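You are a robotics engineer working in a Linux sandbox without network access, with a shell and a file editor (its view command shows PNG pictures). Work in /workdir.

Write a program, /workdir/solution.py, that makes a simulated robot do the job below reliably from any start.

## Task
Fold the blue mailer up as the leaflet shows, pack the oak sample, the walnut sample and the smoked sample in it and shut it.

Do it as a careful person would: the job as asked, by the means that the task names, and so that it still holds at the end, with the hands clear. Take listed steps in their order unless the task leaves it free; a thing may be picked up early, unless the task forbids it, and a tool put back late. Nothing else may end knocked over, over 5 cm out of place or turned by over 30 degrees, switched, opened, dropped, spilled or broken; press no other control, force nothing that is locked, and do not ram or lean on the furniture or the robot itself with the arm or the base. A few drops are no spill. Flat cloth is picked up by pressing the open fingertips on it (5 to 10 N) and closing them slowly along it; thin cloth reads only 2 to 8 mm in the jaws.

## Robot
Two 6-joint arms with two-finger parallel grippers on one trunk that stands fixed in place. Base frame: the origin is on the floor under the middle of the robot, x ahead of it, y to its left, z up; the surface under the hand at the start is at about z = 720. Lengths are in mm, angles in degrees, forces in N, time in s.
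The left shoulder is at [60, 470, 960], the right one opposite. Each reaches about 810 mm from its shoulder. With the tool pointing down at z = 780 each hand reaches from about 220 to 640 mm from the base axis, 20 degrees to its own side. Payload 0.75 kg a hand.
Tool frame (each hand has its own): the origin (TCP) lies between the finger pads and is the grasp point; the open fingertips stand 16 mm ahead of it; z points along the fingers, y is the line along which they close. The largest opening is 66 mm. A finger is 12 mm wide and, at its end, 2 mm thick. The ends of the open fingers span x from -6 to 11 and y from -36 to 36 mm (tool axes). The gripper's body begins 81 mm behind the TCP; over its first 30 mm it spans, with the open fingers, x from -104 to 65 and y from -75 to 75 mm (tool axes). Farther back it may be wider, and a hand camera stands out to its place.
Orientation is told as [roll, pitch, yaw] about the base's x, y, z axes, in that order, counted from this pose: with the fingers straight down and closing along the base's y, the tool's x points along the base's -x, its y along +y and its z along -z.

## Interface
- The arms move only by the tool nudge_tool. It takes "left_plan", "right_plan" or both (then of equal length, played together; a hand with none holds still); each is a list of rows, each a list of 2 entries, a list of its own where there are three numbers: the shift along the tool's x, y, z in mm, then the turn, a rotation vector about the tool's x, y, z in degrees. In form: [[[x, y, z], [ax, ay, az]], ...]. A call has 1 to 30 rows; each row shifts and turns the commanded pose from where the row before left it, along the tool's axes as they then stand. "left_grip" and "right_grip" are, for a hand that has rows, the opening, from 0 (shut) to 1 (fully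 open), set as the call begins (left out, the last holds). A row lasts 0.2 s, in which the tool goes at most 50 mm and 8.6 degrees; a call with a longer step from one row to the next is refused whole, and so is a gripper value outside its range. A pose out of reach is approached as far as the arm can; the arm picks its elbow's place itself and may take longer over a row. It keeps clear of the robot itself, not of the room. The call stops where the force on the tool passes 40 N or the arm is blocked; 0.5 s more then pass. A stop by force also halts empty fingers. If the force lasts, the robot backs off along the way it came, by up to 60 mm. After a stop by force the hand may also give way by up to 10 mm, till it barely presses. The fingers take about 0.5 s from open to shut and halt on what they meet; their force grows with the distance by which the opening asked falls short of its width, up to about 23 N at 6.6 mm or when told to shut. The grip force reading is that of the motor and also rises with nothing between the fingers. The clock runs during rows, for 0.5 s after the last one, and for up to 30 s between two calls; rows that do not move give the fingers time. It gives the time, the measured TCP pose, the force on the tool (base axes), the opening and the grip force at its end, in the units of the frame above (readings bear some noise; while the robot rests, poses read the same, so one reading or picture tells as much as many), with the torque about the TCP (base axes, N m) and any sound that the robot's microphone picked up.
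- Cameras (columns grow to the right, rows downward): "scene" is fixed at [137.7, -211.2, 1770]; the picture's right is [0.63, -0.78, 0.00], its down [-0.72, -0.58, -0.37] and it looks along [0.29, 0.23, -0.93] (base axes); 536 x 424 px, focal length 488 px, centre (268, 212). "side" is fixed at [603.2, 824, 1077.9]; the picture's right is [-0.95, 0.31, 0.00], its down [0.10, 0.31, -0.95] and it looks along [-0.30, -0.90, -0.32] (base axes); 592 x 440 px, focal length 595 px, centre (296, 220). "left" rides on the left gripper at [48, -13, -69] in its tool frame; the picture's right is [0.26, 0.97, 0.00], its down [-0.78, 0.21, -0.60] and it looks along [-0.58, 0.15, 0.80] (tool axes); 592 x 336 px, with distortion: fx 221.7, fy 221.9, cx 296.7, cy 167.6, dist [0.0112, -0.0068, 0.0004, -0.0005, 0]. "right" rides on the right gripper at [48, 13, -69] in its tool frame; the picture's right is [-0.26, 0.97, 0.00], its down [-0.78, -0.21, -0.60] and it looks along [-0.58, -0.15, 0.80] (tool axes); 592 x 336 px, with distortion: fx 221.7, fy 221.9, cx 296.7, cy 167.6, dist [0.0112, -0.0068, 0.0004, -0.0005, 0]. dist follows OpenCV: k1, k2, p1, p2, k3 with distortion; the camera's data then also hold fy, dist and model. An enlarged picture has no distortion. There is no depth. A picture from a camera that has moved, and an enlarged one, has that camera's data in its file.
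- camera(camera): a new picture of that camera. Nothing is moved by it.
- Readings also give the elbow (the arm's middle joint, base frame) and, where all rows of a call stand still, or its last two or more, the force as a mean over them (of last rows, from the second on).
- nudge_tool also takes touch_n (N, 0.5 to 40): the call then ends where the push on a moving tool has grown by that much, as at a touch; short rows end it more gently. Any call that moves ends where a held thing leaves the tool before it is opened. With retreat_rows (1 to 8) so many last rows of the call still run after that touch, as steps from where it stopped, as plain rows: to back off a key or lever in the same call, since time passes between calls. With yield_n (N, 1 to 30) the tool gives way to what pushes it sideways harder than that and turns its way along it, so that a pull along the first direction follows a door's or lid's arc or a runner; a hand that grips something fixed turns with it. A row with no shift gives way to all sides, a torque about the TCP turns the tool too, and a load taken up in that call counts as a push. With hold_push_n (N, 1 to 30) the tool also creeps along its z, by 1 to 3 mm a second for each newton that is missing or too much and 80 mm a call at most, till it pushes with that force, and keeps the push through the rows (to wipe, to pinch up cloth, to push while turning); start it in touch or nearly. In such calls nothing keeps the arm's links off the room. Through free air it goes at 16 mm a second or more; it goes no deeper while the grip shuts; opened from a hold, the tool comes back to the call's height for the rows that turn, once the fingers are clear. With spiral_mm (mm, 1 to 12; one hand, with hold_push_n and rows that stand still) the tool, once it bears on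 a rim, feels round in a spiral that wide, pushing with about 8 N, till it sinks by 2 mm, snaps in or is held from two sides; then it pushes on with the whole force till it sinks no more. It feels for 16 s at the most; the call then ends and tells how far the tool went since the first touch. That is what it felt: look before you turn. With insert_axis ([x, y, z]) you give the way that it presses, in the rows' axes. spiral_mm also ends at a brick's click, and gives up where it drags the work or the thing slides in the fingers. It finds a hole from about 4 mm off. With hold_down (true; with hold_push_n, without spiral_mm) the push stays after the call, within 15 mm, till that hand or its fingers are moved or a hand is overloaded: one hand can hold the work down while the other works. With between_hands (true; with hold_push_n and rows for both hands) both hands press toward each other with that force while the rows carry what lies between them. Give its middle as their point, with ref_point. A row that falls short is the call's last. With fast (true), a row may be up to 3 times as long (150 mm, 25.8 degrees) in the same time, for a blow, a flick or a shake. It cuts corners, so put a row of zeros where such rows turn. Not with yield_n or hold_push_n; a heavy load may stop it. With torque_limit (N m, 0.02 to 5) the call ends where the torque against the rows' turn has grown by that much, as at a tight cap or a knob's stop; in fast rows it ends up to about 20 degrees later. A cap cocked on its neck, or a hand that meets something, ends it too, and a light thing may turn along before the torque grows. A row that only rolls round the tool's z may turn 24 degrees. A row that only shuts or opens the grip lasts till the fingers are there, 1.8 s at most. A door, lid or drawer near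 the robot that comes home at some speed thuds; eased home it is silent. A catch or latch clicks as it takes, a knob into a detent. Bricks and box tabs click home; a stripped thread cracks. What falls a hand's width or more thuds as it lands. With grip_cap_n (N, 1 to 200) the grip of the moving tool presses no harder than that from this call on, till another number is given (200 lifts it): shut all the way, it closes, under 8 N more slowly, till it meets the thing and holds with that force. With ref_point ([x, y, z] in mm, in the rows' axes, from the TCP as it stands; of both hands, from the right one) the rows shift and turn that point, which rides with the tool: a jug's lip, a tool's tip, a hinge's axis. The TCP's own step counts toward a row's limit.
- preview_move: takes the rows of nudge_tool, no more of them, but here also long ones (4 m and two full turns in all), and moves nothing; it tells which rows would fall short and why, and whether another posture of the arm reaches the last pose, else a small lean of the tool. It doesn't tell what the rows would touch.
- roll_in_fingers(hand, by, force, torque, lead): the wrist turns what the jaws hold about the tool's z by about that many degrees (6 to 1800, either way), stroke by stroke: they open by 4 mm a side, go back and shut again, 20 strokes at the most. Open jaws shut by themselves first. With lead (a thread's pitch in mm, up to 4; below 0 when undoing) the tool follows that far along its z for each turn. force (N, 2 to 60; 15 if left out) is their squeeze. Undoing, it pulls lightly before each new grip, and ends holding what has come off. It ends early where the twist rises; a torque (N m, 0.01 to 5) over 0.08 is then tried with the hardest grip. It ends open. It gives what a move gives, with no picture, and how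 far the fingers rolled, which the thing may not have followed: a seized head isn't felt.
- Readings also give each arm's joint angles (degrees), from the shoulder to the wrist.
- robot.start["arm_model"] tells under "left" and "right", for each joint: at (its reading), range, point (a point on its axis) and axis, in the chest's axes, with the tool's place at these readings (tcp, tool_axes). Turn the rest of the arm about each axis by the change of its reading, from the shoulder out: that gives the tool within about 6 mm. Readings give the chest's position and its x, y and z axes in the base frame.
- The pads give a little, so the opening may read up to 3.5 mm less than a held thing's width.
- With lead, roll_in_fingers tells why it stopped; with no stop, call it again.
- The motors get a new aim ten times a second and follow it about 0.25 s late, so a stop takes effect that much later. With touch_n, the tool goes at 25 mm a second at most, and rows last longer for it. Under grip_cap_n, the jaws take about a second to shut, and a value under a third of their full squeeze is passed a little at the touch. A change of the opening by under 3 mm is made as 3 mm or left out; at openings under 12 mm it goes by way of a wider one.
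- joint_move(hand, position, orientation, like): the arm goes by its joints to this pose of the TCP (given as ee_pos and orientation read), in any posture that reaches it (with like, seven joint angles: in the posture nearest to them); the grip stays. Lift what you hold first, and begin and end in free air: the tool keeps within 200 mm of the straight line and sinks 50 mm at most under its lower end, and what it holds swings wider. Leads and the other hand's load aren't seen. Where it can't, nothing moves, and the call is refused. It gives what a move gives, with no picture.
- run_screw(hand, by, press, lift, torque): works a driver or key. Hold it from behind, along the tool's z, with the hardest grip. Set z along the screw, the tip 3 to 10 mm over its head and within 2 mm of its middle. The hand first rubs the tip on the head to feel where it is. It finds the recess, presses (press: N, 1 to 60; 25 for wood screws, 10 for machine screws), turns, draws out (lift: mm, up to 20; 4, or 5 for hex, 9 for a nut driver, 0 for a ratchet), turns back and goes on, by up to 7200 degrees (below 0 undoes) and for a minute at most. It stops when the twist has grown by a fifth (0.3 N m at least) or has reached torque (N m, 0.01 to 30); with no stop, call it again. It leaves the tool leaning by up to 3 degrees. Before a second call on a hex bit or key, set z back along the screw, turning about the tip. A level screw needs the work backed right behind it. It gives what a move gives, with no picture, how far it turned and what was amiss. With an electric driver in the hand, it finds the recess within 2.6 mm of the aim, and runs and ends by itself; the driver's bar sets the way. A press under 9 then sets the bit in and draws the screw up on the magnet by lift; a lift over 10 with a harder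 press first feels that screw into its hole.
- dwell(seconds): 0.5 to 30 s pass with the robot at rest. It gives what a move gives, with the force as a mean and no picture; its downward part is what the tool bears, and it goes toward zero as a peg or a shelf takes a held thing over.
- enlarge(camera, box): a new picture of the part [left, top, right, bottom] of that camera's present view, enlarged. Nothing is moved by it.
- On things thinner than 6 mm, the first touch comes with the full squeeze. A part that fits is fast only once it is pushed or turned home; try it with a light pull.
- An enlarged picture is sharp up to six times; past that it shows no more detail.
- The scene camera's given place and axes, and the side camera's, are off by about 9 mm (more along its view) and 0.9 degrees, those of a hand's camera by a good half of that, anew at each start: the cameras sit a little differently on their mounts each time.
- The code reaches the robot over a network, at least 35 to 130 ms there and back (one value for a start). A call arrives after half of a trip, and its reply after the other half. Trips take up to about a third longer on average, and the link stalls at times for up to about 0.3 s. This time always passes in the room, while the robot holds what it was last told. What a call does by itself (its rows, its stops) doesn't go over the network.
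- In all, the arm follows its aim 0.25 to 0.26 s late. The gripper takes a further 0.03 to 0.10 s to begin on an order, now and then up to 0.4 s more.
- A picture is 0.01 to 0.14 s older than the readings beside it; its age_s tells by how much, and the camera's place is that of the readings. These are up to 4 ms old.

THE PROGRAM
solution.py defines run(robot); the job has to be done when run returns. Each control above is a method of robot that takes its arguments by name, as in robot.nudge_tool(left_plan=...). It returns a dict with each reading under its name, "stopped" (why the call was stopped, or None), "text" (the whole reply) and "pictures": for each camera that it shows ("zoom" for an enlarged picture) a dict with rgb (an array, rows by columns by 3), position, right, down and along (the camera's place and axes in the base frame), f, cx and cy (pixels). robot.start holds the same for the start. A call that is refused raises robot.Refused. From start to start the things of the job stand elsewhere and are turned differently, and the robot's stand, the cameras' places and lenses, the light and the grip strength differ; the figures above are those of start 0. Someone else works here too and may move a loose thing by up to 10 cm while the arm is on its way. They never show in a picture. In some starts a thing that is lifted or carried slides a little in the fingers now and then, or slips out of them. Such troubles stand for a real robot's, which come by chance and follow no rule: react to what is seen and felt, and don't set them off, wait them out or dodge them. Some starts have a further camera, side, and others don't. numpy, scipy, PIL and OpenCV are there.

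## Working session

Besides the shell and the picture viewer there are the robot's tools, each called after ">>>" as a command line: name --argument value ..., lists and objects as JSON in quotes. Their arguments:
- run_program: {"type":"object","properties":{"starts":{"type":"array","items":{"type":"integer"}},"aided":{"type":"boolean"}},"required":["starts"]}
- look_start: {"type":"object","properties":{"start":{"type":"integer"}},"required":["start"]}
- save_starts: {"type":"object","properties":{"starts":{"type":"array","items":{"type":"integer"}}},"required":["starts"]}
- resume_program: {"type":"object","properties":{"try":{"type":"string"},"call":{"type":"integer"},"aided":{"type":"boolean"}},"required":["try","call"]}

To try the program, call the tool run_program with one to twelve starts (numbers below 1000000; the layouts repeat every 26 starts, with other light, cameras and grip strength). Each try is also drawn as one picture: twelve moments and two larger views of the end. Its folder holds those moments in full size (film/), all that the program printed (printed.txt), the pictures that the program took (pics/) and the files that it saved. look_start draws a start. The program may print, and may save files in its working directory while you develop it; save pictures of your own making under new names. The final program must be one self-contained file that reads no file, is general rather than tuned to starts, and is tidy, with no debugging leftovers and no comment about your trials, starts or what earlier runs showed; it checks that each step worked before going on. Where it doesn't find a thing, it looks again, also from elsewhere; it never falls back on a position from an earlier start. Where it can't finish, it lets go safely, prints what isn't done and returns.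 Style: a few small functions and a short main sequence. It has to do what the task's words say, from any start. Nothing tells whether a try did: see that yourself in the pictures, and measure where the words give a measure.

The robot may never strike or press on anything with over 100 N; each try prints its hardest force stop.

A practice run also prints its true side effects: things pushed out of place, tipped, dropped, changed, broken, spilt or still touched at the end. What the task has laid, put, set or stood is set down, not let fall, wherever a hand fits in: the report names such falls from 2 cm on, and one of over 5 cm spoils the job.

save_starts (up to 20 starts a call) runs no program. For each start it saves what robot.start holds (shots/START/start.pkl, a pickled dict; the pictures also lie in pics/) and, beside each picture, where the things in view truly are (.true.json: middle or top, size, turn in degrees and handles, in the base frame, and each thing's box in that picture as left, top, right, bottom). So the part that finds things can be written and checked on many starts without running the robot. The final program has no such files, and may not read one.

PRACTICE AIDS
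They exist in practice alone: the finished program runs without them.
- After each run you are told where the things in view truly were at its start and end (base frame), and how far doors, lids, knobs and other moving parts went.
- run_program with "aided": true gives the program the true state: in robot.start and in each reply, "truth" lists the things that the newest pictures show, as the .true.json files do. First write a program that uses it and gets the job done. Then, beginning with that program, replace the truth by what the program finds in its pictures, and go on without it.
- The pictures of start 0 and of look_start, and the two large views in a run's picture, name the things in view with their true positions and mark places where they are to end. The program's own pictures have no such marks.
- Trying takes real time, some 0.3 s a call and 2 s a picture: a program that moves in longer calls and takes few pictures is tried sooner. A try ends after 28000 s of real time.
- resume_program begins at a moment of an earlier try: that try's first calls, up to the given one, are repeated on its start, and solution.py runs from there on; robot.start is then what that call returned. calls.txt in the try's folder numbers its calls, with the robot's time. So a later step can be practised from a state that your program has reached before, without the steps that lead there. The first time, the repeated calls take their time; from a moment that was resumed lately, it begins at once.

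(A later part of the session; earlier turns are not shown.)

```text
truly, at the end (base frame, mm): blue mailer middle [424.0, 4.0, 721.0], turned -69.0 degrees; oak sample middle [438.0, 324.0, 728.0], turned -170.0 degrees; blue mailer inside top [428.0, 6.0, 723.0], turned -69.0 degrees; walnut sample middle [562.0, 261.0, 728.0], turned 0.0 degrees; smoked sample middle [451.0, -335.0, 728.0], turned 119.0 degrees; blue mailer left inner wall middle [359.0, 178.0, 722.0], turned to -0.2 degrees (shut 90.0, open 0.0); blue mailer left wall top middle [370.0, 147.0, 722.0], turned to -0.3 degrees (shut 90.0, open 0.0); blue mailer right front ear middle [386.0, -125.0, 722.0], turned to 0.2 degrees (shut 90.0, open 0.0); blue mailer left back ear middle [456.0, 131.0, 739.0], turned to -0.0 degrees (shut 90.0, open 0.0); blue mailer left outer wall middle [382.0, 116.0, 722.0], turned to 0.4 degrees (shut 90.0, open 0.0); blue mailer left lid wing middle [520.0, 146.0, 789.0], turned to 0.0 degrees (shut 90.0, open 0.0); brass wing nut middle [348.0, 418.0, 730.0], turned -20.0 degrees; blue mailer right inner wall middle [489.0, -170.0, 722.0], turned to 0.1 degrees (shut 90.0, open 0.0); blue mailer right wall top middle [478.0, -139.0, 722.0], turned to -0.2 degrees (shut 90.0, open 0.0); steel collar middle [423.0, 420.0, 725.0], turned 180.0 degrees; blue mailer left front ear middle [311.0, 76.0, 722.0], turned to 0.0 degrees (shut 90.0, open 0.0)
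truly, parts that move: blue mailer right back ear turns from 90 (shut) to 0 (open) degrees: 0 at the start, 0 to 0 on the way, 0 at the end; blue mailer right lid wing turns from 90 (shut) to 0 (open) degrees: 0 at the start, 0 to 15.2 on the way, 3 at the end; blue mailer right outer wall turns from 90 (shut) to 0 (open) degrees: -0 at the start, -0 to 0.4 on the way, 0.1 at the end; blue mailer right wall top turns from 90 (shut) to 0 (open) degrees: -0 at the start, -0.2 to -0 on the way, -0.2 at the end; blue mailer back wall turns from 90 (shut) to 0 (open) degrees: -0 at the start, -0 to 82.2 on the way, 37.5 at the end; blue mailer right inner wall turns from 90 (shut) to 0 (open) degrees: -0 at the start, -0 to 0.3 on the way, 0.1 at the end; blue mailer lid turns from 90 (shut) to 0 (open) degrees: -0 at the start, -1.6 to 9.3 on the way, -0.3 at the end; blue mailer left inner wall turns from 90 (shut) to 0 (open) degrees: -0 at the start, -0.2 to 0.2 on the way, -0.2 at the end
lift front: stopped in row 8 (left hand): the force on the tool passed its limit at 40 N (the readings are from after the stop); the commanded pose is now the measured one
Stopped, because the front rests at -1 degrees. Not done: raising the front wall; creasing them; folding the ears in; making the side walls; packing the oak sample; packing the walnut sample; packing the smoked sample; bending the tuck flap and the wings; shutting the lid

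start 34: the program ran to its end; ended at 42 s after 17 calls; force stops 0; side effects: none; picture: runs/053_start34/film.png
truly, at the start (base frame, mm): blue mailer middle [281.0, -6.0, 721.0], turned -110.0 degrees; oak sample middle [526.0, 169.0, 728.0], turned -92.0 degrees; blue mailer inside top [285.0, -8.0, 723.0], turned -110.0 degrees; walnut sample middle [441.0, 312.0, 728.0], turned -146.0 degrees; smoked sample middle [446.0, -270.0, 728.0], turned -91.0 degrees; blue mailer left inner wall middle [344.0, 168.0, 721.0], turned to -0.0 degrees (shut 90.0, open 0.0); blue mailer left wall top middle [333.0, 137.0, 721.0], turned to -0.0 degrees (shut 90.0, open 0.0); blue mailer left outer wall middle [322.0, 105.0, 721.0], turned to -0.0 degrees (shut 90.0, open 0.0); six-sided core middle [458.0, 485.0, 798.0], turned -90.0 degrees; steel collar middle [373.0, 420.0, 725.0], turned 180.0 degrees; brass wing nut middle [298.0, 418.0, 730.0], turned -20.0 degrees; blue mailer left back ear middle [393.0, 67.0, 721.0], turned to 0.0 degrees (shut 90.0, open 0.0); blue mailer left front ear middle [242.0, 122.0, 721.0], turned to -0.0 degrees (shut 90.0, open 0.0); blue mailer right outer wall middle [240.0, -118.0, 721.0], turned to -0.0 degrees (shut 90.0, open 0.0); blue mailer right back ear middle [320.0, -135.0, 721.0], turned to 0.0 degrees (shut 90.0, open 0.0); blue mailer right wall top middle [229.0, -150.0, 721.0], turned to -0.0 degrees (shut 90.0, open 0.0)
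truly, at the end (base frame, mm): blue mailer middle [281.0, -6.0, 721.0], turned -110.0 degrees; oak sample middle [526.0, 169.0, 728.0], turned -92.0 degrees; blue mailer inside top [285.0, -8.0, 723.0], turned -110.0 degrees; walnut sample middle [441.0, 312.0, 728.0], turned -146.0 degrees; smoked sample middle [446.0, -270.0, 728.0], turned -91.0 degrees; blue mailer left inner wall middle [344.0, 168.0, 721.0], turned to -0.0 degrees (shut 90.0, open 0.0); blue mailer left wall top middle [333.0, 137.0, 721.0], turned to -0.0 degrees (shut 90.0, open 0.0); blue mailer left outer wall middle [322.0, 105.0, 721.0], turned to -0.0 degrees (shut 90.0, open 0.0); steel collar middle [373.0, 420.0, 725.0], turned 180.0 degrees; brass wing nut middle [298.0, 418.0, 730.0], turned -20.0 degrees; blue mailer left front ear middle [242.0, 122.0, 721.0], turned to -0.0 degrees (shut 90.0, open 0.0); blue mailer left back ear middle [393.0, 67.0, 721.0], turned to 0.0 degrees (shut 90.0, open 0.0); six-sided core middle [458.0, 485.0, 798.0], turned -90.0 degrees; blue mailer right lid wing middle [400.0, -155.0, 721.0], turned to 0.0 degrees (shut 90.0, open 0.0); end disc middle [373.0, 490.0, 726.0], turned -180.0 degrees; end disc middle [298.0, 490.0, 726.0], turned -180.0 degrees
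truly, parts that move: blue mailer left inner wall turns from 90 (shut) to 0 (open) degrees: -0 at the start, -0 to -0 on the way, -0 at the end; blue mailer left wall top turns from 90 (shut) to 0 (open) degrees: -0 at the start, -0 to -0 on the way, -0 at the end; blue mailer left outer wall turns from 90 (shut) to 0 (open) degrees: -0 at the start, -0 to -0 on the way, -0 at the end; blue mailer left back ear turns from 90 (shut) to 0 (open) degrees: 0 at the start, 0 to 0 on the way, 0 at the end; blue mailer left front ear turns from 90 (shut) to 0 (open) degrees: -0 at the start, -0 to -0 on the way, -0 at the end; blue mailer right outer wall turns from 90 (shut) to 0 (open) degrees: -0 at the start, -0 to -0 on the way, -0 at the end; blue mailer right back ear turns from 90 (shut) to 0 (open) degrees: 0 at the start, 0 to 0 on the way, 0 at the end; blue mailer right wall top turns from 90 (shut) to 0 (open) degrees: -0 at the start, -0 to -0 on the way, -0 at the end
Stopped, because the blank is not in sight. Not done: finding the blank; making room; raising the back wall; raising the front wall; creasing them; folding the ears in; making the side walls; packing the oak sample; packing the walnut sample; packing the smoked sample; bending the tuck flap and the wings; shutting the lid

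start 35: the program ran to its end; ended at 1462 s after 712 calls; force stops 0; side effects: none; picture: runs/053_start35/film.png
truly, at the start (base frame, mm): blue mailer middle [311.0, -34.0, 721.0], turned -52.0 degrees; oak sample middle [463.0, 248.0, 728.0], turned 57.0 degrees; blue mailer inside top [314.0, -32.0, 723.0], turned -52.0 degrees; walnut sample middle [466.0, 408.0, 728.0], turned 26.0 degrees; smoked sample middle [553.0, -261.0, 728.0], turned 124.0 degrees; blue mailer left lid wing middle [379.0, 144.0, 721.0], turned to 0.0 degrees (shut 90.0, open 0.0); blue mailer left back ear middle [309.0, 100.0, 721.0], turned to 0.0 degrees (shut 90.0, open 0.0); blue mailer right outer wall middle [384.0, -128.0, 721.0], turned to -0.0 degrees (shut 90.0, open 0.0); blue mailer right front ear middle [313.0, -168.0, 721.0], turned to -0.0 degrees (shut 90.0, open 0.0); blue mailer lid middle [440.0, 65.0, 721.0], turned to -0.0 degrees (shut 90.0, open 0.0); blue mailer front wall middle [246.0, -84.0, 721.0], turned to 0.0 degrees (shut 90.0, open 0.0); blue mailer right wall top middle [404.0, -155.0, 721.0], turned to -0.0 degrees (shut 90.0, open 0.0); blue mailer right back ear middle [440.0, -70.0, 721.0], turned to 0.0 degrees (shut 90.0, open 0.0); blue mailer tuck flap middle [501.0, 112.0, 721.0], turned to -0.0 degrees (shut 90.0, open 0.0); blue mailer back wall middle [376.0, 16.0, 721.0], turned to -0.0 degrees (shut 90.0, open 0.0); blue mailer right inner wall middle [424.0, -181.0, 721.0], turned to -0.0 degrees (shut 90.0, open 0.0)
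truly, at the end (base frame, mm): blue mailer middle [379.0, 0.0, 721.0], turned -88.0 degrees; oak sample middle [380.0, 28.0, 731.0], turned 0.0 degrees; blue mailer inside top [383.0, 0.0, 723.0], turned -88.0 degrees; walnut sample middle [383.0, -26.0, 731.0], turned 0.0 degrees; smoked sample middle [384.0, 1.0, 747.0], turned -180.0 degrees; blue mailer left wall top middle [377.0, 86.0, 783.0], turned to 87.9 degrees (shut 90.0, open 0.0); blue mailer right wall top middle [382.0, -85.0, 783.0], turned to 81.7 degrees (shut 90.0, open 0.0); blue mailer left outer wall middle [377.0, 89.0, 752.0], turned to 89.5 degrees (shut 90.0, open 0.0); blue mailer left front ear middle [347.0, 85.0, 751.0], turned to 89.4 degrees (shut 90.0, open 0.0); blue mailer left inner wall middle [377.0, 82.0, 753.0], turned to 91.4 degrees (shut 90.0, open 0.0); blue mailer left lid wing middle [378.0, 77.0, 758.0], turned to 89.8 degrees (shut 90.0, open 0.0); blue mailer right outer wall middle [382.0, -88.0, 752.0], turned to 89.6 degrees (shut 90.0, open 0.0); blue mailer left back ear middle [405.0, 86.0, 750.0], turned to 89.5 degrees (shut 90.0, open 0.0); blue mailer right front ear middle [352.0, -86.0, 751.0], turned to 89.4 degrees (shut 90.0, open 0.0); blue mailer right inner wall middle [381.0, -81.0, 754.0], turned to 97.6 degrees (shut 90.0, open 0.0); blue mailer right lid wing middle [383.0, -77.0, 758.0], turned to 89.0 degrees (shut 90.0, open 0.0)
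truly, parts that move: blue mailer left lid wing turns from 90 (shut) to 0 (open) degrees: 0 at the start, 0 to 154.3 on the way, 89.8 at the end; blue mailer left back ear turns from 90 (shut) to 0 (open) degrees: 0 at the start, -49.2 to 143.6 on the way, 89.5 at the end; blue mailer right outer wall turns from 90 (shut) to 0 (open) degrees: -0 at the start, -0 to 90.4 on the way, 89.6 at the end; blue mailer right front ear turns from 90 (shut) to 0 (open) degrees: -0 at the start, -37.4 to 143.8 on the way, 89.4 at the end; blue mailer lid turns from 90 (shut) to 0 (open) degrees: -0 at the start, -4.2 to 91.5 on the way, 91.4 at the end; blue mailer front wall turns from 90 (shut) to 0 (open) degrees: 0 at the start, 0 to 151.3 on the way, 89.3 at the end; blue mailer right wall top turns from 90 (shut) to 0 (open) degrees: -0 at the start, -0.2 to 98.5 on the way, 81.7 at the end; blue mailer right back ear turns from 90 (shut) to 0 (open) degrees: 0 at the start, -49.2 to 148.5 on the way, 89.4 at the end
set aside: the sample is not in the fingers
The mailer is folded, packed and shut.

start 36: the program ran to its end; ended at 1084 s after 481 calls; force stops 2, the hardest at 40 N; side effects: none; picture: runs/053_start36/film.png
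truly, at the start (base frame, mm): blue mailer middle [310.0, 130.0, 721.0], turned -94.0 degrees; oak sample middle [543.0, 409.0, 728.0], turned 69.0 degrees; blue mailer inside top [314.0, 129.0, 723.0], turned -94.0 degrees; walnut sample middle [563.0, 271.0, 728.0], turned 120.0 degrees; smoked sample middle [517.0, -205.0, 728.0], turned 41.0 degrees; blue mailer right inner wall middle [298.0, -56.0, 721.0], turned to -0.0 degrees (shut 90.0, open 0.0); blue mailer right wall top middle [300.0, -23.0, 721.0], turned to -0.0 degrees (shut 90.0, open 0.0); blue mailer left inner wall middle [323.0, 315.0, 721.0], turned to -0.0 degrees (shut 90.0, open 0.0); blue mailer left back ear middle [398.0, 232.0, 721.0], turned to 0.0 degrees (shut 90.0, open 0.0); six-sided core middle [508.0, 535.0, 798.0], turned -90.0 degrees; blue mailer right outer wall middle [303.0, 11.0, 721.0], turned to -0.0 degrees (shut 90.0, open 0.0); blue mailer right back ear middle [384.0, 17.0, 721.0], turned to 0.0 degrees (shut 90.0, open 0.0); blue mailer left wall top middle [321.0, 282.0, 721.0], turned to -0.0 degrees (shut 90.0, open 0.0); steel collar middle [423.0, 470.0, 725.0], turned 180.0 degrees; blue mailer left lid wing middle [479.0, 218.0, 721.0], turned to 0.0 degrees (shut 90.0, open 0.0); blue mailer left outer wall middle [318.0, 248.0, 721.0], turned to -0.0 degrees (shut 90.0, open 0.0)
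truly, at the end (base frame, mm): blue mailer middle [366.0, -1.0, 721.0], turned -89.0 degrees; oak sample middle [543.0, 409.0, 728.0], turned 69.0 degrees; blue mailer inside top [370.0, -1.0, 723.0], turned -89.0 degrees; walnut sample middle [563.0, 271.0, 728.0], turned 120.0 degrees; smoked sample middle [470.0, -293.0, 728.0], turned -1.0 degrees; blue mailer left inner wall middle [364.0, 185.0, 722.0], turned to 0.3 degrees (shut 90.0, open 0.0); blue mailer right inner wall middle [369.0, -187.0, 722.0], turned to 0.1 degrees (shut 90.0, open 0.0); blue mailer left lid wing middle [443.0, 99.0, 829.0], turned to -0.0 degrees (shut 90.0, open 0.0); blue mailer right lid wing middle [445.0, -100.0, 829.0], turned to 1.4 degrees (shut 90.0, open 0.0); blue mailer left wall top middle [365.0, 152.0, 722.0], turned to -0.3 degrees (shut 90.0, open 0.0); blue mailer right wall top middle [368.0, -154.0, 722.0], turned to -0.1 degrees (shut 90.0, open 0.0); blue mailer left front ear middle [300.0, 101.0, 751.0], turned to -36.5 degrees (shut 90.0, open 0.0); blue mailer left outer wall middle [365.0, 118.0, 722.0], turned to 0.3 degrees (shut 90.0, open 0.0); blue mailer left back ear middle [402.0, 87.0, 755.0], turned to 83.4 degrees (shut 90.0, open 0.0); blue mailer right outer wall middle [368.0, -120.0, 722.0], turned to 0.1 degrees (shut 90.0, open 0.0); blue mailer right front ear middle [339.0, -89.0, 751.0], turned to 84.2 degrees (shut 90.0, open 0.0)
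truly, parts that move: blue mailer right inner wall turns from 90 (shut) to 0 (open) degrees: -0 at the start, -0 to 0.2 on the way, 0.1 at the end; blue mailer right wall top turns from 90 (shut) to 0 (open) degrees: -0 at the start, -0.3 to -0 on the way, -0.1 at the end; blue mailer left inner wall turns from 90 (shut) to 0 (open) degrees: -0 at the start, -0 to 0.7 on the way, 0.3 at the end; blue mailer left back ear turns from 90 (shut) to 0 (open) degrees: 0 at the start, -47.6 to 143.8 on the way, 83.4 at the end; blue mailer right outer wall turns from 90 (shut) to 0 (open) degrees: -0 at the start, -0 to 0.5 on the way, 0.1 at the end; blue mailer right back ear turns from 90 (shut) to 0 (open) degrees: 0 at the start, -47.6 to 150.4 on the way, 87.8 at the end; blue mailer left wall top turns from 90 (shut) to 0 (open) degrees: -0 at the start, -0.6 to -0 on the way, -0.3 at the end; blue mailer left lid wing turns from 90 (shut) to 0 (open) degrees: 0 at the start, 0 to 0 on the way, -0 at the end
lift front: stopped in row 8 (left hand): the force on the tool passed its limit at 40 N (the readings are from after the stop); the commanded pose is now the measured one
lift front: stopped in row 3 (left hand): the force on the tool passed its limit at 40 N (the readings are from after the stop); the commanded pose is now the measured one
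Stopped, because the left front ear rests at -35 degrees. Not done: folding the ears in; making the side walls; packing the oak sample; packing the walnut sample; packing the smoked sample; bending the tuck flap and the wings; shutting the lid

start 40: the program ran to its end; ended at 702 s after 334 calls; force stops 1, the hardest at 40 N; side effects: none; picture: runs/053_start40/film.png
truly, at the start (base frame, mm): blue mailer middle [328.0, -14.0, 721.0], turned -79.0 degrees; oak sample middle [470.0, 301.0, 728.0], turned -158.0 degrees; blue mailer inside top [332.0, -14.0, 723.0], turned -79.0 degrees; walnut sample middle [547.0, 218.0, 728.0], turned -1.0 degrees; smoked sample middle [510.0, -177.0, 728.0], turned 35.0 degrees; blue mailer right outer wall middle [351.0, -131.0, 721.0], turned to -0.0 degrees (shut 90.0, open 0.0); blue mailer right wall top middle [357.0, -164.0, 721.0], turned to -0.0 degrees (shut 90.0, open 0.0); blue mailer right front ear middle [269.0, -135.0, 721.0], turned to -0.0 degrees (shut 90.0, open 0.0); blue mailer right inner wall middle [364.0, -197.0, 721.0], turned to -0.0 degrees (shut 90.0, open 0.0); blue mailer right back ear middle [428.0, -104.0, 721.0], turned to 0.0 degrees (shut 90.0, open 0.0); blue mailer front wall middle [248.0, -30.0, 721.0], turned to 0.0 degrees (shut 90.0, open 0.0); blue mailer back wall middle [409.0, 1.0, 721.0], turned to -0.0 degrees (shut 90.0, open 0.0); blue mailer left inner wall middle [293.0, 168.0, 721.0], turned to -0.0 degrees (shut 90.0, open 0.0); blue mailer left wall top middle [299.0, 136.0, 721.0], turned to -0.0 degrees (shut 90.0, open 0.0); blue mailer left back ear middle [387.0, 107.0, 721.0], turned to 0.0 degrees (shut 90.0, open 0.0); blue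 mailer right lid wing middle [507.0, -81.0, 721.0], turned to 0.0 degrees (shut 90.0, open 0.0)
truly, at the end (base frame, mm): blue mailer middle [376.0, -7.0, 721.0], turned -93.0 degrees; oak sample middle [470.0, 301.0, 728.0], turned -158.0 degrees; blue mailer inside top [380.0, -7.0, 723.0], turned -93.0 degrees; walnut sample middle [547.0, 218.0, 728.0], turned -1.0 degrees; smoked sample middle [539.0, -262.0, 728.0], turned -2.0 degrees; blue mailer right lid wing middle [432.0, -109.0, 832.0], turned to 1.0 degrees (shut 90.0, open 0.0); blue mailer right inner wall middle [367.0, -192.0, 722.0], turned to 0.2 degrees (shut 90.0, open 0.0); blue mailer left inner wall middle [386.0, 179.0, 722.0], turned to 0.5 degrees (shut 90.0, open 0.0); blue mailer right wall top middle [368.0, -159.0, 722.0], turned to -0.0 degrees (shut 90.0, open 0.0); blue mailer left lid wing middle [443.0, 89.0, 832.0], turned to -0.1 degrees (shut 90.0, open 0.0); blue mailer left wall top middle [384.0, 146.0, 722.0], turned to -0.4 degrees (shut 90.0, open 0.0); blue mailer right front ear middle [306.0, -110.0, 748.0], turned to -12.6 degrees (shut 90.0, open 0.0); blue mailer left front ear middle [318.0, 104.0, 748.0], turned to -9.2 degrees (shut 90.0, open 0.0); blue mailer right outer wall middle [370.0, -125.0, 722.0], turned to 0.0 degrees (shut 90.0, open 0.0); blue mailer right back ear middle [435.0, -115.0, 749.0], turned to -27.8 degrees (shut 90.0, open 0.0); blue mailer left outer wall middle [383.0, 112.0, 722.0], turned to 0.5 degrees (shut 90.0, open 0.0)
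truly, parts that move: blue mailer right outer wall turns from 90 (shut) to 0 (open) degrees: -0 at the start, -0 to 0.4 on the way, 0 at the end; blue mailer right wall top turns from 90 (shut) to 0 (open) degrees: -0 at the start, -0.3 to -0 on the way, -0 at the end; blue mailer right front ear turns from 90 (shut) to 0 (open) degrees: -0 at the start, -43.7 to 0.1 on the way, -12.6 at the end; blue mailer right inner wall turns from 90 (shut) to 0 (open) degrees: -0 at the start, -0 to 0.2 on the way, 0.2 at the end; blue mailer right back ear turns from 90 (shut) to 0 (open) degrees: 0 at the start, -58.4 to 0 on the way, -27.8 at the end; blue mailer front wall turns from 90 (shut) to 0 (open) degrees: 0 at the start, 0 to 152.8 on the way, 71.8 at the end; blue mailer back wall turns from 90 (shut) to 0 (open) degrees: -0 at the start, -0 to 156.6 on the way, 84.8 at the end; blue mailer left inner wall turns from 90 (shut) to 0 (open) degrees: -0 at the start, -0 to 0.9 on the way, 0.5 at the end
lift front: stopped in row 5 (left hand): the force on the tool passed its limit at 40 N (the readings are from after the stop); the commanded pose is now the measured one
Stopped, because the mailer cannot be made out. Not done: folding the ears in; making the side walls; packing the oak sample; packing the walnut sample; packing the smoked sample; bending the tuck flap and the wings; shutting the lid

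start 68: the program ran to its end; ended at 1595 s after 730 calls; force stops 0; side effects: none; picture: runs/053_start68/film.png
truly, at the start (base frame, mm): blue mailer middle [381.0, -169.0, 721.0], turned -104.0 degrees; oak sample middle [572.0, 202.0, 728.0], turned 151.0 degrees; blue mailer inside top [385.0, -170.0, 723.0], turned -104.0 degrees; walnut sample middle [529.0, 33.0, 728.0], turned -92.0 degrees; smoked sample middle [447.0, -419.0, 728.0], turned 94.0 degrees; blue mailer right outer wall middle [353.0, -285.0, 721.0], turned to -0.0 degrees (shut 90.0, open 0.0); blue mailer right wall top middle [345.0, -318.0, 721.0], turned to -0.0 degrees (shut 90.0, open 0.0); blue mailer right back ear middle [434.0, -293.0, 721.0], turned to 0.0 degrees (shut 90.0, open 0.0); blue mailer right inner wall middle [337.0, -350.0, 721.0], turned to -0.0 degrees (shut 90.0, open 0.0); blue mailer right front ear middle [278.0, -254.0, 721.0], turned to -0.0 degrees (shut 90.0, open 0.0); blue mailer left inner wall middle [426.0, 11.0, 721.0], turned to -0.0 degrees (shut 90.0, open 0.0); blue mailer left front ear middle [329.0, -46.0, 721.0], turned to -0.0 degrees (shut 90.0, open 0.0); blue mailer left wall top middle [418.0, -21.0, 721.0], turned to -0.0 degrees (shut 90.0, open 0.0); blue mailer back wall middle [461.0, -189.0, 721.0], turned to -0.0 degrees (shut 90.0, open 0.0); blue mailer left outer wall middle [410.0, -53.0, 721.0], turned to -0.0 degrees (shut 90.0, open 0.0); blue mailer right lid wing middle [516.0, -304.0, 721.0], turned to 0.0 degrees (shut 90.0, open 0.0)
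truly, at the end (base frame, mm): blue mailer middle [376.0, 0.0, 721.0], turned -89.0 degrees; oak sample middle [378.0, 28.0, 731.0], turned -179.0 degrees; blue mailer inside top [380.0, 0.0, 723.0], turned -89.0 degrees; walnut sample middle [381.0, -25.0, 731.0], turned 2.0 degrees; smoked sample middle [379.0, 1.0, 747.0], turned -179.0 degrees; brass wing nut middle [348.0, 368.0, 730.0], turned -20.0 degrees; blue mailer left wall top middle [374.0, 85.0, 783.0], turned to 82.9 degrees (shut 90.0, open 0.0); blue mailer right wall top middle [378.0, -86.0, 783.0], turned to 81.1 degrees (shut 90.0, open 0.0); steel collar middle [423.0, 370.0, 725.0], turned 180.0 degrees; blue mailer left outer wall middle [374.0, 88.0, 752.0], turned to 89.6 degrees (shut 90.0, open 0.0); blue mailer left front ear middle [345.0, 84.0, 751.0], turned to 89.7 degrees (shut 90.0, open 0.0); blue mailer left inner wall middle [374.0, 81.0, 754.0], turned to 96.4 degrees (shut 90.0, open 0.0); blue mailer left lid wing middle [376.0, 77.0, 758.0], turned to 89.0 degrees (shut 90.0, open 0.0); blue mailer right outer wall middle [378.0, -89.0, 752.0], turned to 89.6 degrees (shut 90.0, open 0.0); blue mailer left back ear middle [403.0, 85.0, 750.0], turned to 89.5 degrees (shut 90.0, open 0.0); blue mailer right front ear middle [348.0, -86.0, 751.0], turned to 89.4 degrees (shut 90.0, open 0.0)
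truly, parts that move: blue mailer right outer wall turns from 90 (shut) to 0 (open) degrees: -0 at the start, -0 to 90.4 on the way, 89.6 at the end; blue mailer right wall top turns from 90 (shut) to 0 (open) degrees: -0 at the start, -0.4 to 98.4 on the way, 81.1 at the end; blue mailer right back ear turns from 90 (shut) to 0 (open) degrees: 0 at the start, -40.5 to 145.7 on the way, 89.4 at the end; blue mailer right inner wall turns from 90 (shut) to 0 (open) degrees: -0 at the start, -0 to 108.7 on the way, 98.4 at the end; blue mailer right front ear turns from 90 (shut) to 0 (open) degrees: -0 at the start, -26.4 to 143.1 on the way, 89.4 at the end; blue mailer left inner wall turns from 90 (shut) to 0 (open) degrees: -0 at the start, -0 to 108.9 on the way, 96.4 at the end; blue mailer left front ear turns from 90 (shut) to 0 (open) degrees: -0 at the start, -26.4 to 158.4 on the way, 89.7 at the end; blue mailer left wall top turns from 90 (shut) to 0 (open) degrees: -0 at the start, -0.5 to 98.5 on the way, 82.9 at the end
The mailer is folded, packed and shut.

start 55: the program ran to its end; ended at 1747 s after 822 calls; force stops 1, the hardest at 40 N; side effects: none; picture: runs/053_start55/film.png
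truly, at the start (base frame, mm): blue mailer middle [357.0, 131.0, 721.0], turned -128.0 degrees; oak sample middle [558.0, 467.0, 728.0], turned 158.0 degrees; blue mailer inside top [360.0, 128.0, 723.0], turned -128.0 degrees; walnut sample middle [538.0, 367.0, 728.0], turned 111.0 degrees; smoked sample middle [438.0, -160.0, 728.0], turned -4.0 degrees; blue mailer left inner wall middle [472.0, 276.0, 721.0], turned to -0.0 degrees (shut 90.0, open 0.0); blue mailer left front ear middle [360.0, 265.0, 721.0], turned to -0.0 degrees (shut 90.0, open 0.0); blue mailer left wall top middle [452.0, 251.0, 721.0], turned to -0.0 degrees (shut 90.0, open 0.0); blue mailer left outer wall middle [431.0, 224.0, 721.0], turned to -0.0 degrees (shut 90.0, open 0.0); steel collar middle [423.0, 570.0, 725.0], turned 180.0 degrees; brass wing nut middle [348.0, 568.0, 730.0], turned -20.0 degrees; six-sided core middle [508.0, 635.0, 798.0], turned -90.0 degrees; blue mailer right wall top middle [263.0, 10.0, 721.0], turned to -0.0 degrees (shut 90.0, open 0.0); blue mailer right outer wall middle [284.0, 37.0, 721.0], turned to -0.0 degrees (shut 90.0, open 0.0); blue mailer right inner wall middle [242.0, -15.0, 721.0], turned to -0.0 degrees (shut 90.0, open 0.0); blue mailer right back ear middle [354.0, -4.0, 721.0], turned to 0.0 degrees (shut 90.0, open 0.0)
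truly, at the end (base frame, mm): blue mailer middle [381.0, -2.0, 721.0], turned -89.0 degrees; oak sample middle [377.0, 19.0, 731.0], turned -174.0 degrees; blue mailer inside top [385.0, -2.0, 723.0], turned -89.0 degrees; walnut sample middle [388.0, -31.0, 731.0], turned 2.0 degrees; smoked sample middle [384.0, -5.0, 747.0], turned 5.0 degrees; blue mailer left wall top middle [380.0, 83.0, 783.0], turned to 81.9 degrees (shut 90.0, open 0.0); blue mailer right wall top middle [383.0, -88.0, 783.0], turned to 80.9 degrees (shut 90.0, open 0.0); blue mailer left outer wall middle [380.0, 86.0, 752.0], turned to 89.6 degrees (shut 90.0, open 0.0); blue mailer left front ear middle [350.0, 82.0, 751.0], turned to 89.8 degrees (shut 90.0, open 0.0); blue mailer left inner wall middle [380.0, 79.0, 754.0], turned to 97.3 degrees (shut 90.0, open 0.0); blue mailer right outer wall middle [383.0, -91.0, 752.0], turned to 89.6 degrees (shut 90.0, open 0.0); blue mailer left lid wing middle [381.0, 75.0, 758.0], turned to 89.1 degrees (shut 90.0, open 0.0); blue mailer right front ear middle [354.0, -88.0, 751.0], turned to 89.4 degrees (shut 90.0, open 0.0); blue mailer left back ear middle [408.0, 83.0, 750.0], turned to 89.5 degrees (shut 90.0, open 0.0); blue mailer right inner wall middle [383.0, -84.0, 754.0], turned to 98.3 degrees (shut 90.0, open 0.0); blue mailer right lid wing middle [384.0, -79.0, 758.0], turned to 89.5 degrees (shut 90.0, open 0.0)
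truly, parts that move: blue mailer left inner wall turns from 90 (shut) to 0 (open) degrees: -0 at the start, -0.1 to 109.7 on the way, 97.3 at the end; blue mailer left front ear turns from 90 (shut) to 0 (open) degrees: -0 at the start, -77.2 to 163.3 on the way, 89.8 at the end; blue mailer left wall top turns from 90 (shut) to 0 (open) degrees: -0 at the start, -0.8 to 98 on the way, 81.9 at the end; blue mailer left outer wall turns from 90 (shut) to 0 (open) degrees: -0 at the start, -0.5 to 90.4 on the way, 89.6 at the end; blue mailer right wall top turns from 90 (shut) to 0 (open) degrees: -0 at the start, -0.3 to 98.5 on the way, 80.9 at the end; blue mailer right outer wall turns from 90 (shut) to 0 (open) degrees: -0 at the start, -0.1 to 90.4 on the way, 89.6 at the end; blue mailer right inner wall turns from 90 (shut) to 0 (open) degrees: -0 at the start, -0 to 110.2 on the way, 98.3 at the end; blue mailer right back ear turns from 90 (shut) to 0 (open) degrees: 0 at the start, -45.9 to 149.9 on the way, 89.4 at the end
lift front: stopped in row 5 (left hand): the force on the tool passed its limit at 40 N (the readings are from after the stop); the commanded pose is now the measured one
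The mailer is folded, packed and shut.
```

```bash
cd /workdir; ls; wc -l src/*.py; ls runs | tail -20; cat dev/x.py
```

```text
__pycache__
dev
pics
runs
shots
solution.py
src
start0
  105 src/a_geometry.py
  243 src/b_arms.py
   94 src/c_card.py
  331 src/d_vision.py
  106 src/e_eyes.py
  234 src/f_moves.py
  192 src/g_samples.py
  488 src/h_folding.py
   31 src/i_main.py
 1824 total
048_start3
049_start18
050_start29
050_start31
050_start38
050_start42
051_start31
052_start31
053_start26
053_start27
053_start28
053_start30
053_start32
053_start33
053_start34
053_start35
053_start36
053_start40
053_start55
053_start68
SNAP=True
def _watch(name,where):
    g=getattr(Hand,name)
    def f2(self,*a,**k):
        g(self,*a,**k); f=traceback.extract_stack()[-2]
        if f.name in where: snap('%s_%d'%(f.name,f.lineno),130); say('      err',(self.at()-self.mirrored(inverse(self.eyes.mailer.place)@self.arm.aim()))[:3,3],'w',self.arm.width,'push',self.arm.push)
    setattr(Hand,name,f2)
_watch('go',('tuck_in',)); _watch('insist',('latch_side',))
```

```bash
cd /workdir; cat src/a_geometry.py src/b_arms.py
```

```text
"""Fold the blue mailer as its leaflet shows, pack the three wood samples and shut it.

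Lengths are in mm, angles in degrees, poses are 4 x 4 matrices. The mailer's frame lies on
the table under the middle of its floor: u to the right, v toward the lid, w up.
"""
from contextlib import suppress
from functools import partial
from itertools import product

import cv2
import numpy as np
from scipy import ndimage
from scipy.optimize import least_squares, linear_sum_assignment
from scipy.spatial import cKDTree
from scipy.spatial.transform import Rotation

TABLE = 720.0
CARD = 3.0
HANDS = {"left": -1, "right": 1}


class Trouble(Exception):
    """A step that did not work."""


class Slip(Trouble):
    """The robot stopped because what lay between its fingers gave way."""


# ---------------------------------------------------------------- geometry

def unit(vector):
    vector = np.asarray(vector, float)
    return vector / np.linalg.norm(vector)


def turn(vector):
    """The rotation matrix of a rotation vector in degrees."""
    return cv2.Rodrigues(np.radians(np.asarray(vector, float)))[0]


def turn_vector(matrix):
    return np.degrees(Rotation.from_matrix(matrix[:3, :3]).as_rotvec())


def pose(position=(0, 0, 0), rotation=np.eye(3)):
    matrix = np.eye(4)
    matrix[:3, :3], matrix[:3, 3] = rotation, position
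    return matrix


def flat_pose(x, y, yaw, z=TABLE):
    return pose((x, y, z), turn((0, 0, yaw)))


def yaw_of(matrix):
    return np.degrees(np.arctan2(matrix[1, 0], matrix[0, 0]))


def hinge(point, axis, angle):
    rotation = turn(np.asarray(axis) * angle)
    return pose(point - rotation @ point, rotation)


def inverse(matrix):
    return np.linalg.inv(matrix)


def carry(matrix, points):
    return np.asarray(points, float) @ matrix[:3, :3].T + matrix[:3, 3]


def between(a, b, share):
    swing = turn_vector(a[:3, :3].T @ b[:3, :3])
    return pose(a[:3, 3] + (b[:3, 3] - a[:3, 3]) * share, a[:3, :3] @ turn(swing * share))


def gap(a, b):
    """Distance and angle between two poses."""
    return np.linalg.norm(a[:3, 3] - b[:3, 3]), np.linalg.norm(turn_vector(a[:3, :3].T @ b[:3, :3]))


def wrap(angle, period=360):
    return (angle + period / 2) % period - period / 2


def heading(angle):
    return turn((0, 0, angle))[:, 0]


def shift(matrix, x=0.0, y=0.0, z=0.0):
    return pose((x, y, z)) @ matrix


def block(xs, ys, zs):
    return np.array([(x, y, z) for x in xs for y in ys for z in zs], float)


def inside(outline, points):
    """Which points of a plane lie within an outline."""
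    a, b = outline[:, None], np.roll(outline, -1, axis=0)[:, None]
    spans = (a[..., 1] > points[:, 1]) != (b[..., 1] > points[:, 1])
    crossing = a[..., 0] + (points[:, 1] - a[..., 1]) * (b - a)[..., 0] / ((b - a)[..., 1] + 1e-9)
    return (spans & (crossing > points[:, 0])).sum(axis=0) % 2 == 1


# ---------------------------------------------------------------- the arms

TIP = pose((2.5, 0, 16))                                # middle of the fingertips' edge, from the TCP
JOINTS = [0, 1, 3, 4, 5, 6]                             # the readings that are real joints
FRICTION = np.array([0.25, 0.68, 0.42, 0.2, 0.25, 0.2])  # how far each joint trails its command
SOFTNESS = np.array([0.85, 0.29, 0.4, 2.5, 0.95, 3.5])   # how far each joint gives, degrees per N m
PACE = np.array([3.6, 3.6, 4.5, 7, 7, 7])                # degrees a row, for one joint alone
OPENING = 66.0


class Arm:
    """One arm's model. Poses are those of the fingertips as they truly stand."""

    def __init__(self, name, start):
        model, chest = start["arm_model"][name], np.array(start["chest position"])
        self.name = name
        self.rest = np.array(model["at"])[JOINTS]
        self.limits = np.array(model["range"])[JOINTS]
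        self.points = np.array(model["point"])[JOINTS] + chest
        self.axes = [unit(axis) for axis in np.array(model["axis"])[JOINTS]]
        tool_axes = Rotation.from_matrix(np.array(model["tool_axes"]).T).as_matrix()
        self.tool = pose(model["tcp"] + chest, tool_axes)
        self.offset = np.zeros(6)                       # true minus read joint angles
        self.lag = np.array([FRICTION, -FRICTION])      # read minus commanded, going down and going up
        self.read(start)
        self.mount = inverse(self.chain(self.joints)[0]) @ camera_pose(start["pictures"][name])
        self.adopt()

    def chain(self, joints):
        """The TCP's pose and the joints' points and axes."""
        motion, points, axes = np.eye(4), [], []
        for point, axis, angle in zip(self.points, self.axes, joints - self.rest):
            points.append(carry(motion, point))
            axes.append(motion[:3, :3] @ axis)
            motion = motion @ hinge(point, axis, angle)
        return motion @ self.tool, np.array(points), np.array(axes)

    def solve(self, target, joints):
        """The joint angles near the given ones that put the TCP at the target, or None."""
        joints = np.array(joints, float)
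        for _ in range(40):
            now, points, axes = self.chain(joints)
            error = np.r_[target[:3, 3] - now[:3, 3], turn_vector(target[:3, :3] @ now[:3, :3].T)]
            if np.abs(error).max() < 0.01:
                return joints
            jacobian = np.vstack([np.radians(np.cross(axes, now[:3, 3] - points).T), axes.T])
            step = np.linalg.solve(jacobian.T @ jacobian + 1e-4 * np.eye(6), jacobian.T @ error)
            joints += step * min(1, 15 / np.abs(step).max())
        return None

    def joints_for(self, tip, near):
        """The joint angles near the given ones for the fingertips, or None. The last roll may fall a little short."""
        joints = self.solve(tip @ inverse(TIP), near + self.offset)
        if joints is None:
            return None
        allowed = np.clip(joints - self.offset, self.limits[:, 0] + 2, self.limits[:, 1] - 2)
        short = np.abs(joints - self.offset - allowed)
        return allowed if short[:5].max() < 0.01 and short[5] < 12 and allowed[2] > 18 else None

    def posture(self, tip):
        """The joint angles that put the fingertips there with the wrist bent its usual way, or None."""
        for roll in (-90, 0, 90):
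            joints = self.solve(tip @ inverse(TIP), self.rest * (1, 1, 1, 0, 1, 0) + (0, 0, 0, 0, 0, roll))
            if joints is not None:
                if joints[4] < 0:
                    joints = joints * (1, 1, 1, 1, -1, 1) + (0, 0, 0, 180, 0, 180)
                joints = self.joints_for(tip, wrap(joints) - self.offset)
            if joints is not None:
                return joints
        return None

    def reaches(self, tip):
        joints = self.posture(tip)
        return joints is not None and joints[4] > 13

    def read(self, reply):
        angles = reply[self.name + "_orientation"]
        rotation = Rotation.from_euler("xyz", angles, degrees=True).as_matrix() @ np.diag([-1, 1, -1])
        coarse = np.array(reply[self.name + "_joint angles"])[JOINTS]
        fine = self.solve(pose(reply[self.name + "_ee_pos"], rotation), coarse)
        self.joints = coarse if fine is None or np.abs(fine - coarse).max() > 0.3 else fine
        self.width = reply[self.name + "_width"]
        self.force = np.array(reply[self.name + "_contact_force"])

    def adopt(self):
        """Take the place where the arm stands as its goal and its command."""
        self.goal, self.command = self.joints.copy(), self.joints.copy()
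        self.drive, self.trim, self.push = np.zeros(6), np.zeros(6), np.zeros(3)

    def tip(self, joints=None):
        return self.chain((self.joints if joints is None else joints) + self.offset)[0] @ TIP

    def aim(self):
        return self.tip(self.goal)

    def levers(self, joints):
        tool, points, axes = self.chain(joints)
        return np.cross(axes, (tool @ TIP)[:3, 3] - points)

    def step_to(self, joints, push):
        """The step that brings the joints there, leading each by what friction and the wanted push hold back."""
        self.drive = np.clip(self.drive + (joints - self.goal) / 0.06, -1, 1)
        self.trim *= np.exp(-np.abs(joints - self.goal))
        share = (self.drive + 1) / 2
        command = joints + self.trim - (self.lag[0] * (1 - share) + self.lag[1] * share)
        command += SOFTNESS * (self.levers(joints) @ push) / 1000
        step = inverse(self.chain(self.command)[0]) @ self.chain(command)[0]
        self.goal, self.command, self.push = joints, command, push
        return step

    def learn(self):
        """Learn the joints' friction from what they, at rest in free air, miss of their goal."""
        for joint in np.flatnonzero(np.abs(self.drive) == 1):
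            self.lag[int(self.drive[joint] > 0), joint] -= 0.15 * np.clip(self.goal - self.joints, -1, 1)[joint]

    def resync(self):
        """If the arm, at rest in free air, stands far off its goal, its command is not what it was taken for."""
        if np.abs(self.goal - self.joints).max() > 1.5:
            self.command = self.command + self.joints - self.goal
            self.goal = self.joints.copy()

    def correct(self):
        """Drive on the joints that are to blame for the fingertips' error."""
        levers = np.radians(np.linalg.norm(self.levers(self.joints), axis=1))
        miss = np.clip(self.goal - self.joints, -1, 1)
        for joint in np.flatnonzero(np.abs(miss) * levers > 0.5):
            if miss[joint] * self.drive[joint] > 0.99 * abs(miss[joint]):
                self.trim[joint] += 0.7 * miss[joint]
            else:
                self.drive[joint], self.trim[joint] = np.sign(miss[joint]), 0


class Rig:
    """The robot: moves its fingertips along paths and takes pictures."""

    def __init__(self, robot):
        self.robot = robot
        self.arms = {name: Arm(name, robot.start) for name in HANDS}
        self.heard = ""

    def send(self, steps, grips, **options):
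        """Play the hands' steps together, as rows that are short enough."""
        rows = {name: [] for name in steps}
        for together in zip(*steps.values()):
            parts = int(np.max([np.divide(gap(np.eye(4), step), (49, 8.4)) for step in together])) + 1
            for name, step in zip(steps, together):
                marks = [between(np.eye(4), step, part / parts) for part in range(parts + 1)]
                rows[name] += [[row[:3, 3].tolist(), turn_vector(row).tolist()]
                               for row in inverse(marks[:-1]) @ marks[1:]]
        for first in range(0, max(map(len, rows.values())), 30):
            arguments = {name + "_plan": own[first:first + 30] for name, own in rows.items()}
            arguments.update({name + "_grip": width / OPENING for name, width in grips.items()})
            self.take(self.robot.nudge_tool(**arguments, **options))

    def take(self, reply):
        self.heard += reply["text"]
        for arm in self.arms.values():
            arm.read(reply)
        if reply["stopped"]:
            for arm in self.arms.values():
                arm.adopt()
            raise (Slip if "left the tool" in reply["stopped"] else Trouble)(reply["stopped"])

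    def move(self, paths, speed=20.0, grips=None, pushes=None):
        """Take each hand through its poses, all hands in step; speed is in mm a row.

        pushes gives, for a hand, the force (N, base axes) that it is to put on the work at each pose.
        """
        paths = {name: np.reshape(path, (-1, 4, 4)) for name, path in paths.items()}
        pushes = {name: np.reshape((pushes or {}).get(name, arm.push), (-1, 3)) for name, arm in self.arms.items()}
        tracks = {name: [(self.arms[name].goal, self.arms[name].push)] for name in paths}
        last = {name: arm.aim() for name, arm in self.arms.items()}
        for index in range(max(len(path) for path in paths.values())):
            goals = {name: path[min(index, len(path) - 1)] for name, path in paths.items()}
            gaps = np.array([gap(last[name], goals[name]) for name in paths])
            count = int(np.ceil(max(gaps[:, 0].max() / speed, gaps[:, 1].max() / min(5, speed / 2), 0.5)))
            for name, track in tracks.items():
                forces = np.linspace(track[-1][1], pushes[name][min(index, len(pushes[name]) - 1)], count + 1)
                for step in range(1, count + 1):
                    joints = self.arms[name].joints_for(between(last[name], goals[name], step / count), track[-1][0])
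                    if joints is None:
                        raise Trouble(f"the {name} hand cannot reach {goals[name][:3, 3].round()}")
                    track.append((joints, forces[step]))
            last |= goals
        try:
            self.send({name: [self.arms[name].step_to(*step) for step in track[1:]]
                       for name, track in tracks.items()}, grips or {})
        except Slip:
            self.move(last, speed, grips, {name: push[-1] for name, push in pushes.items()})

    def travel(self, tips, grips=None):
        """Take hands through free air by their joints."""
        goals = {name: self.arms[name].posture(tip) for name, tip in tips.items()}
        if any(goal is None for goal in goals.values()):
            raise Trouble("a hand cannot reach its place")
        count = int(max(np.abs((goal - self.arms[name].goal) / PACE).sum() for name, goal in goals.items())) + 2
        self.send({name: [self.arms[name].step_to(joints, np.zeros(3))
                          for joints in np.linspace(self.arms[name].goal, goal, count)[1:]]
                   for name, goal in goals.items()}, grips or {})

    def press(self, name, force):
        """From now on the hand pushes with this force (N, base axes) on what it touches."""
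        arm = self.arms[name]
        self.move({name: [arm.aim()] * 2}, pushes={name: [(arm.push + force) / 2, force]})

    def insist(self, name, way, most):
        """Push harder along a way, with `most` N at the most, till the fingertips are at their goal."""
        arm = self.arms[name]
        give = np.radians(SOFTNESS) @ (arm.levers(arm.goal) @ way) ** 2 / 1000
        for _ in range(5):
            short, spare = (arm.aim() - arm.tip())[:3, 3] @ way, most - arm.push @ way
            if short < 0.8 or spare < 0.1:
                break
            self.press(name, arm.push + way * min(short / give, spare))

    def grip(self, widths, rows=3, **options):
        self.send({name: [np.eye(4)] * rows for name in widths}, widths, **options)

    def settle(self, *names, within=1.2):
        """Bring hands that are in free air exactly to their goals."""
        for name in names:
            self.arms[name].learn()
        for _ in range(5):
            off = [self.arms[name] for name in names if gap(self.arms[name].tip(), self.arms[name].aim())[0] > within]
            if not off:
                return
            for arm in off:
                arm.correct()
            self.send({arm.name: [arm.step_to(arm.goal, arm.push)] for arm in off}, {})

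    def picture(self, camera, box=None):
        if box is None:
            reply = self.robot.camera(camera=camera)
        else:
            reply = self.robot.enlarge(camera=camera, box=[float(edge) for edge in box])
        return next(iter(reply["pictures"].values()))


def camera_pose(picture):
    axes = np.column_stack([picture["right"], picture["down"], picture["along"]])
    return pose(picture["position"], Rotation.from_matrix(axes).as_matrix())
```

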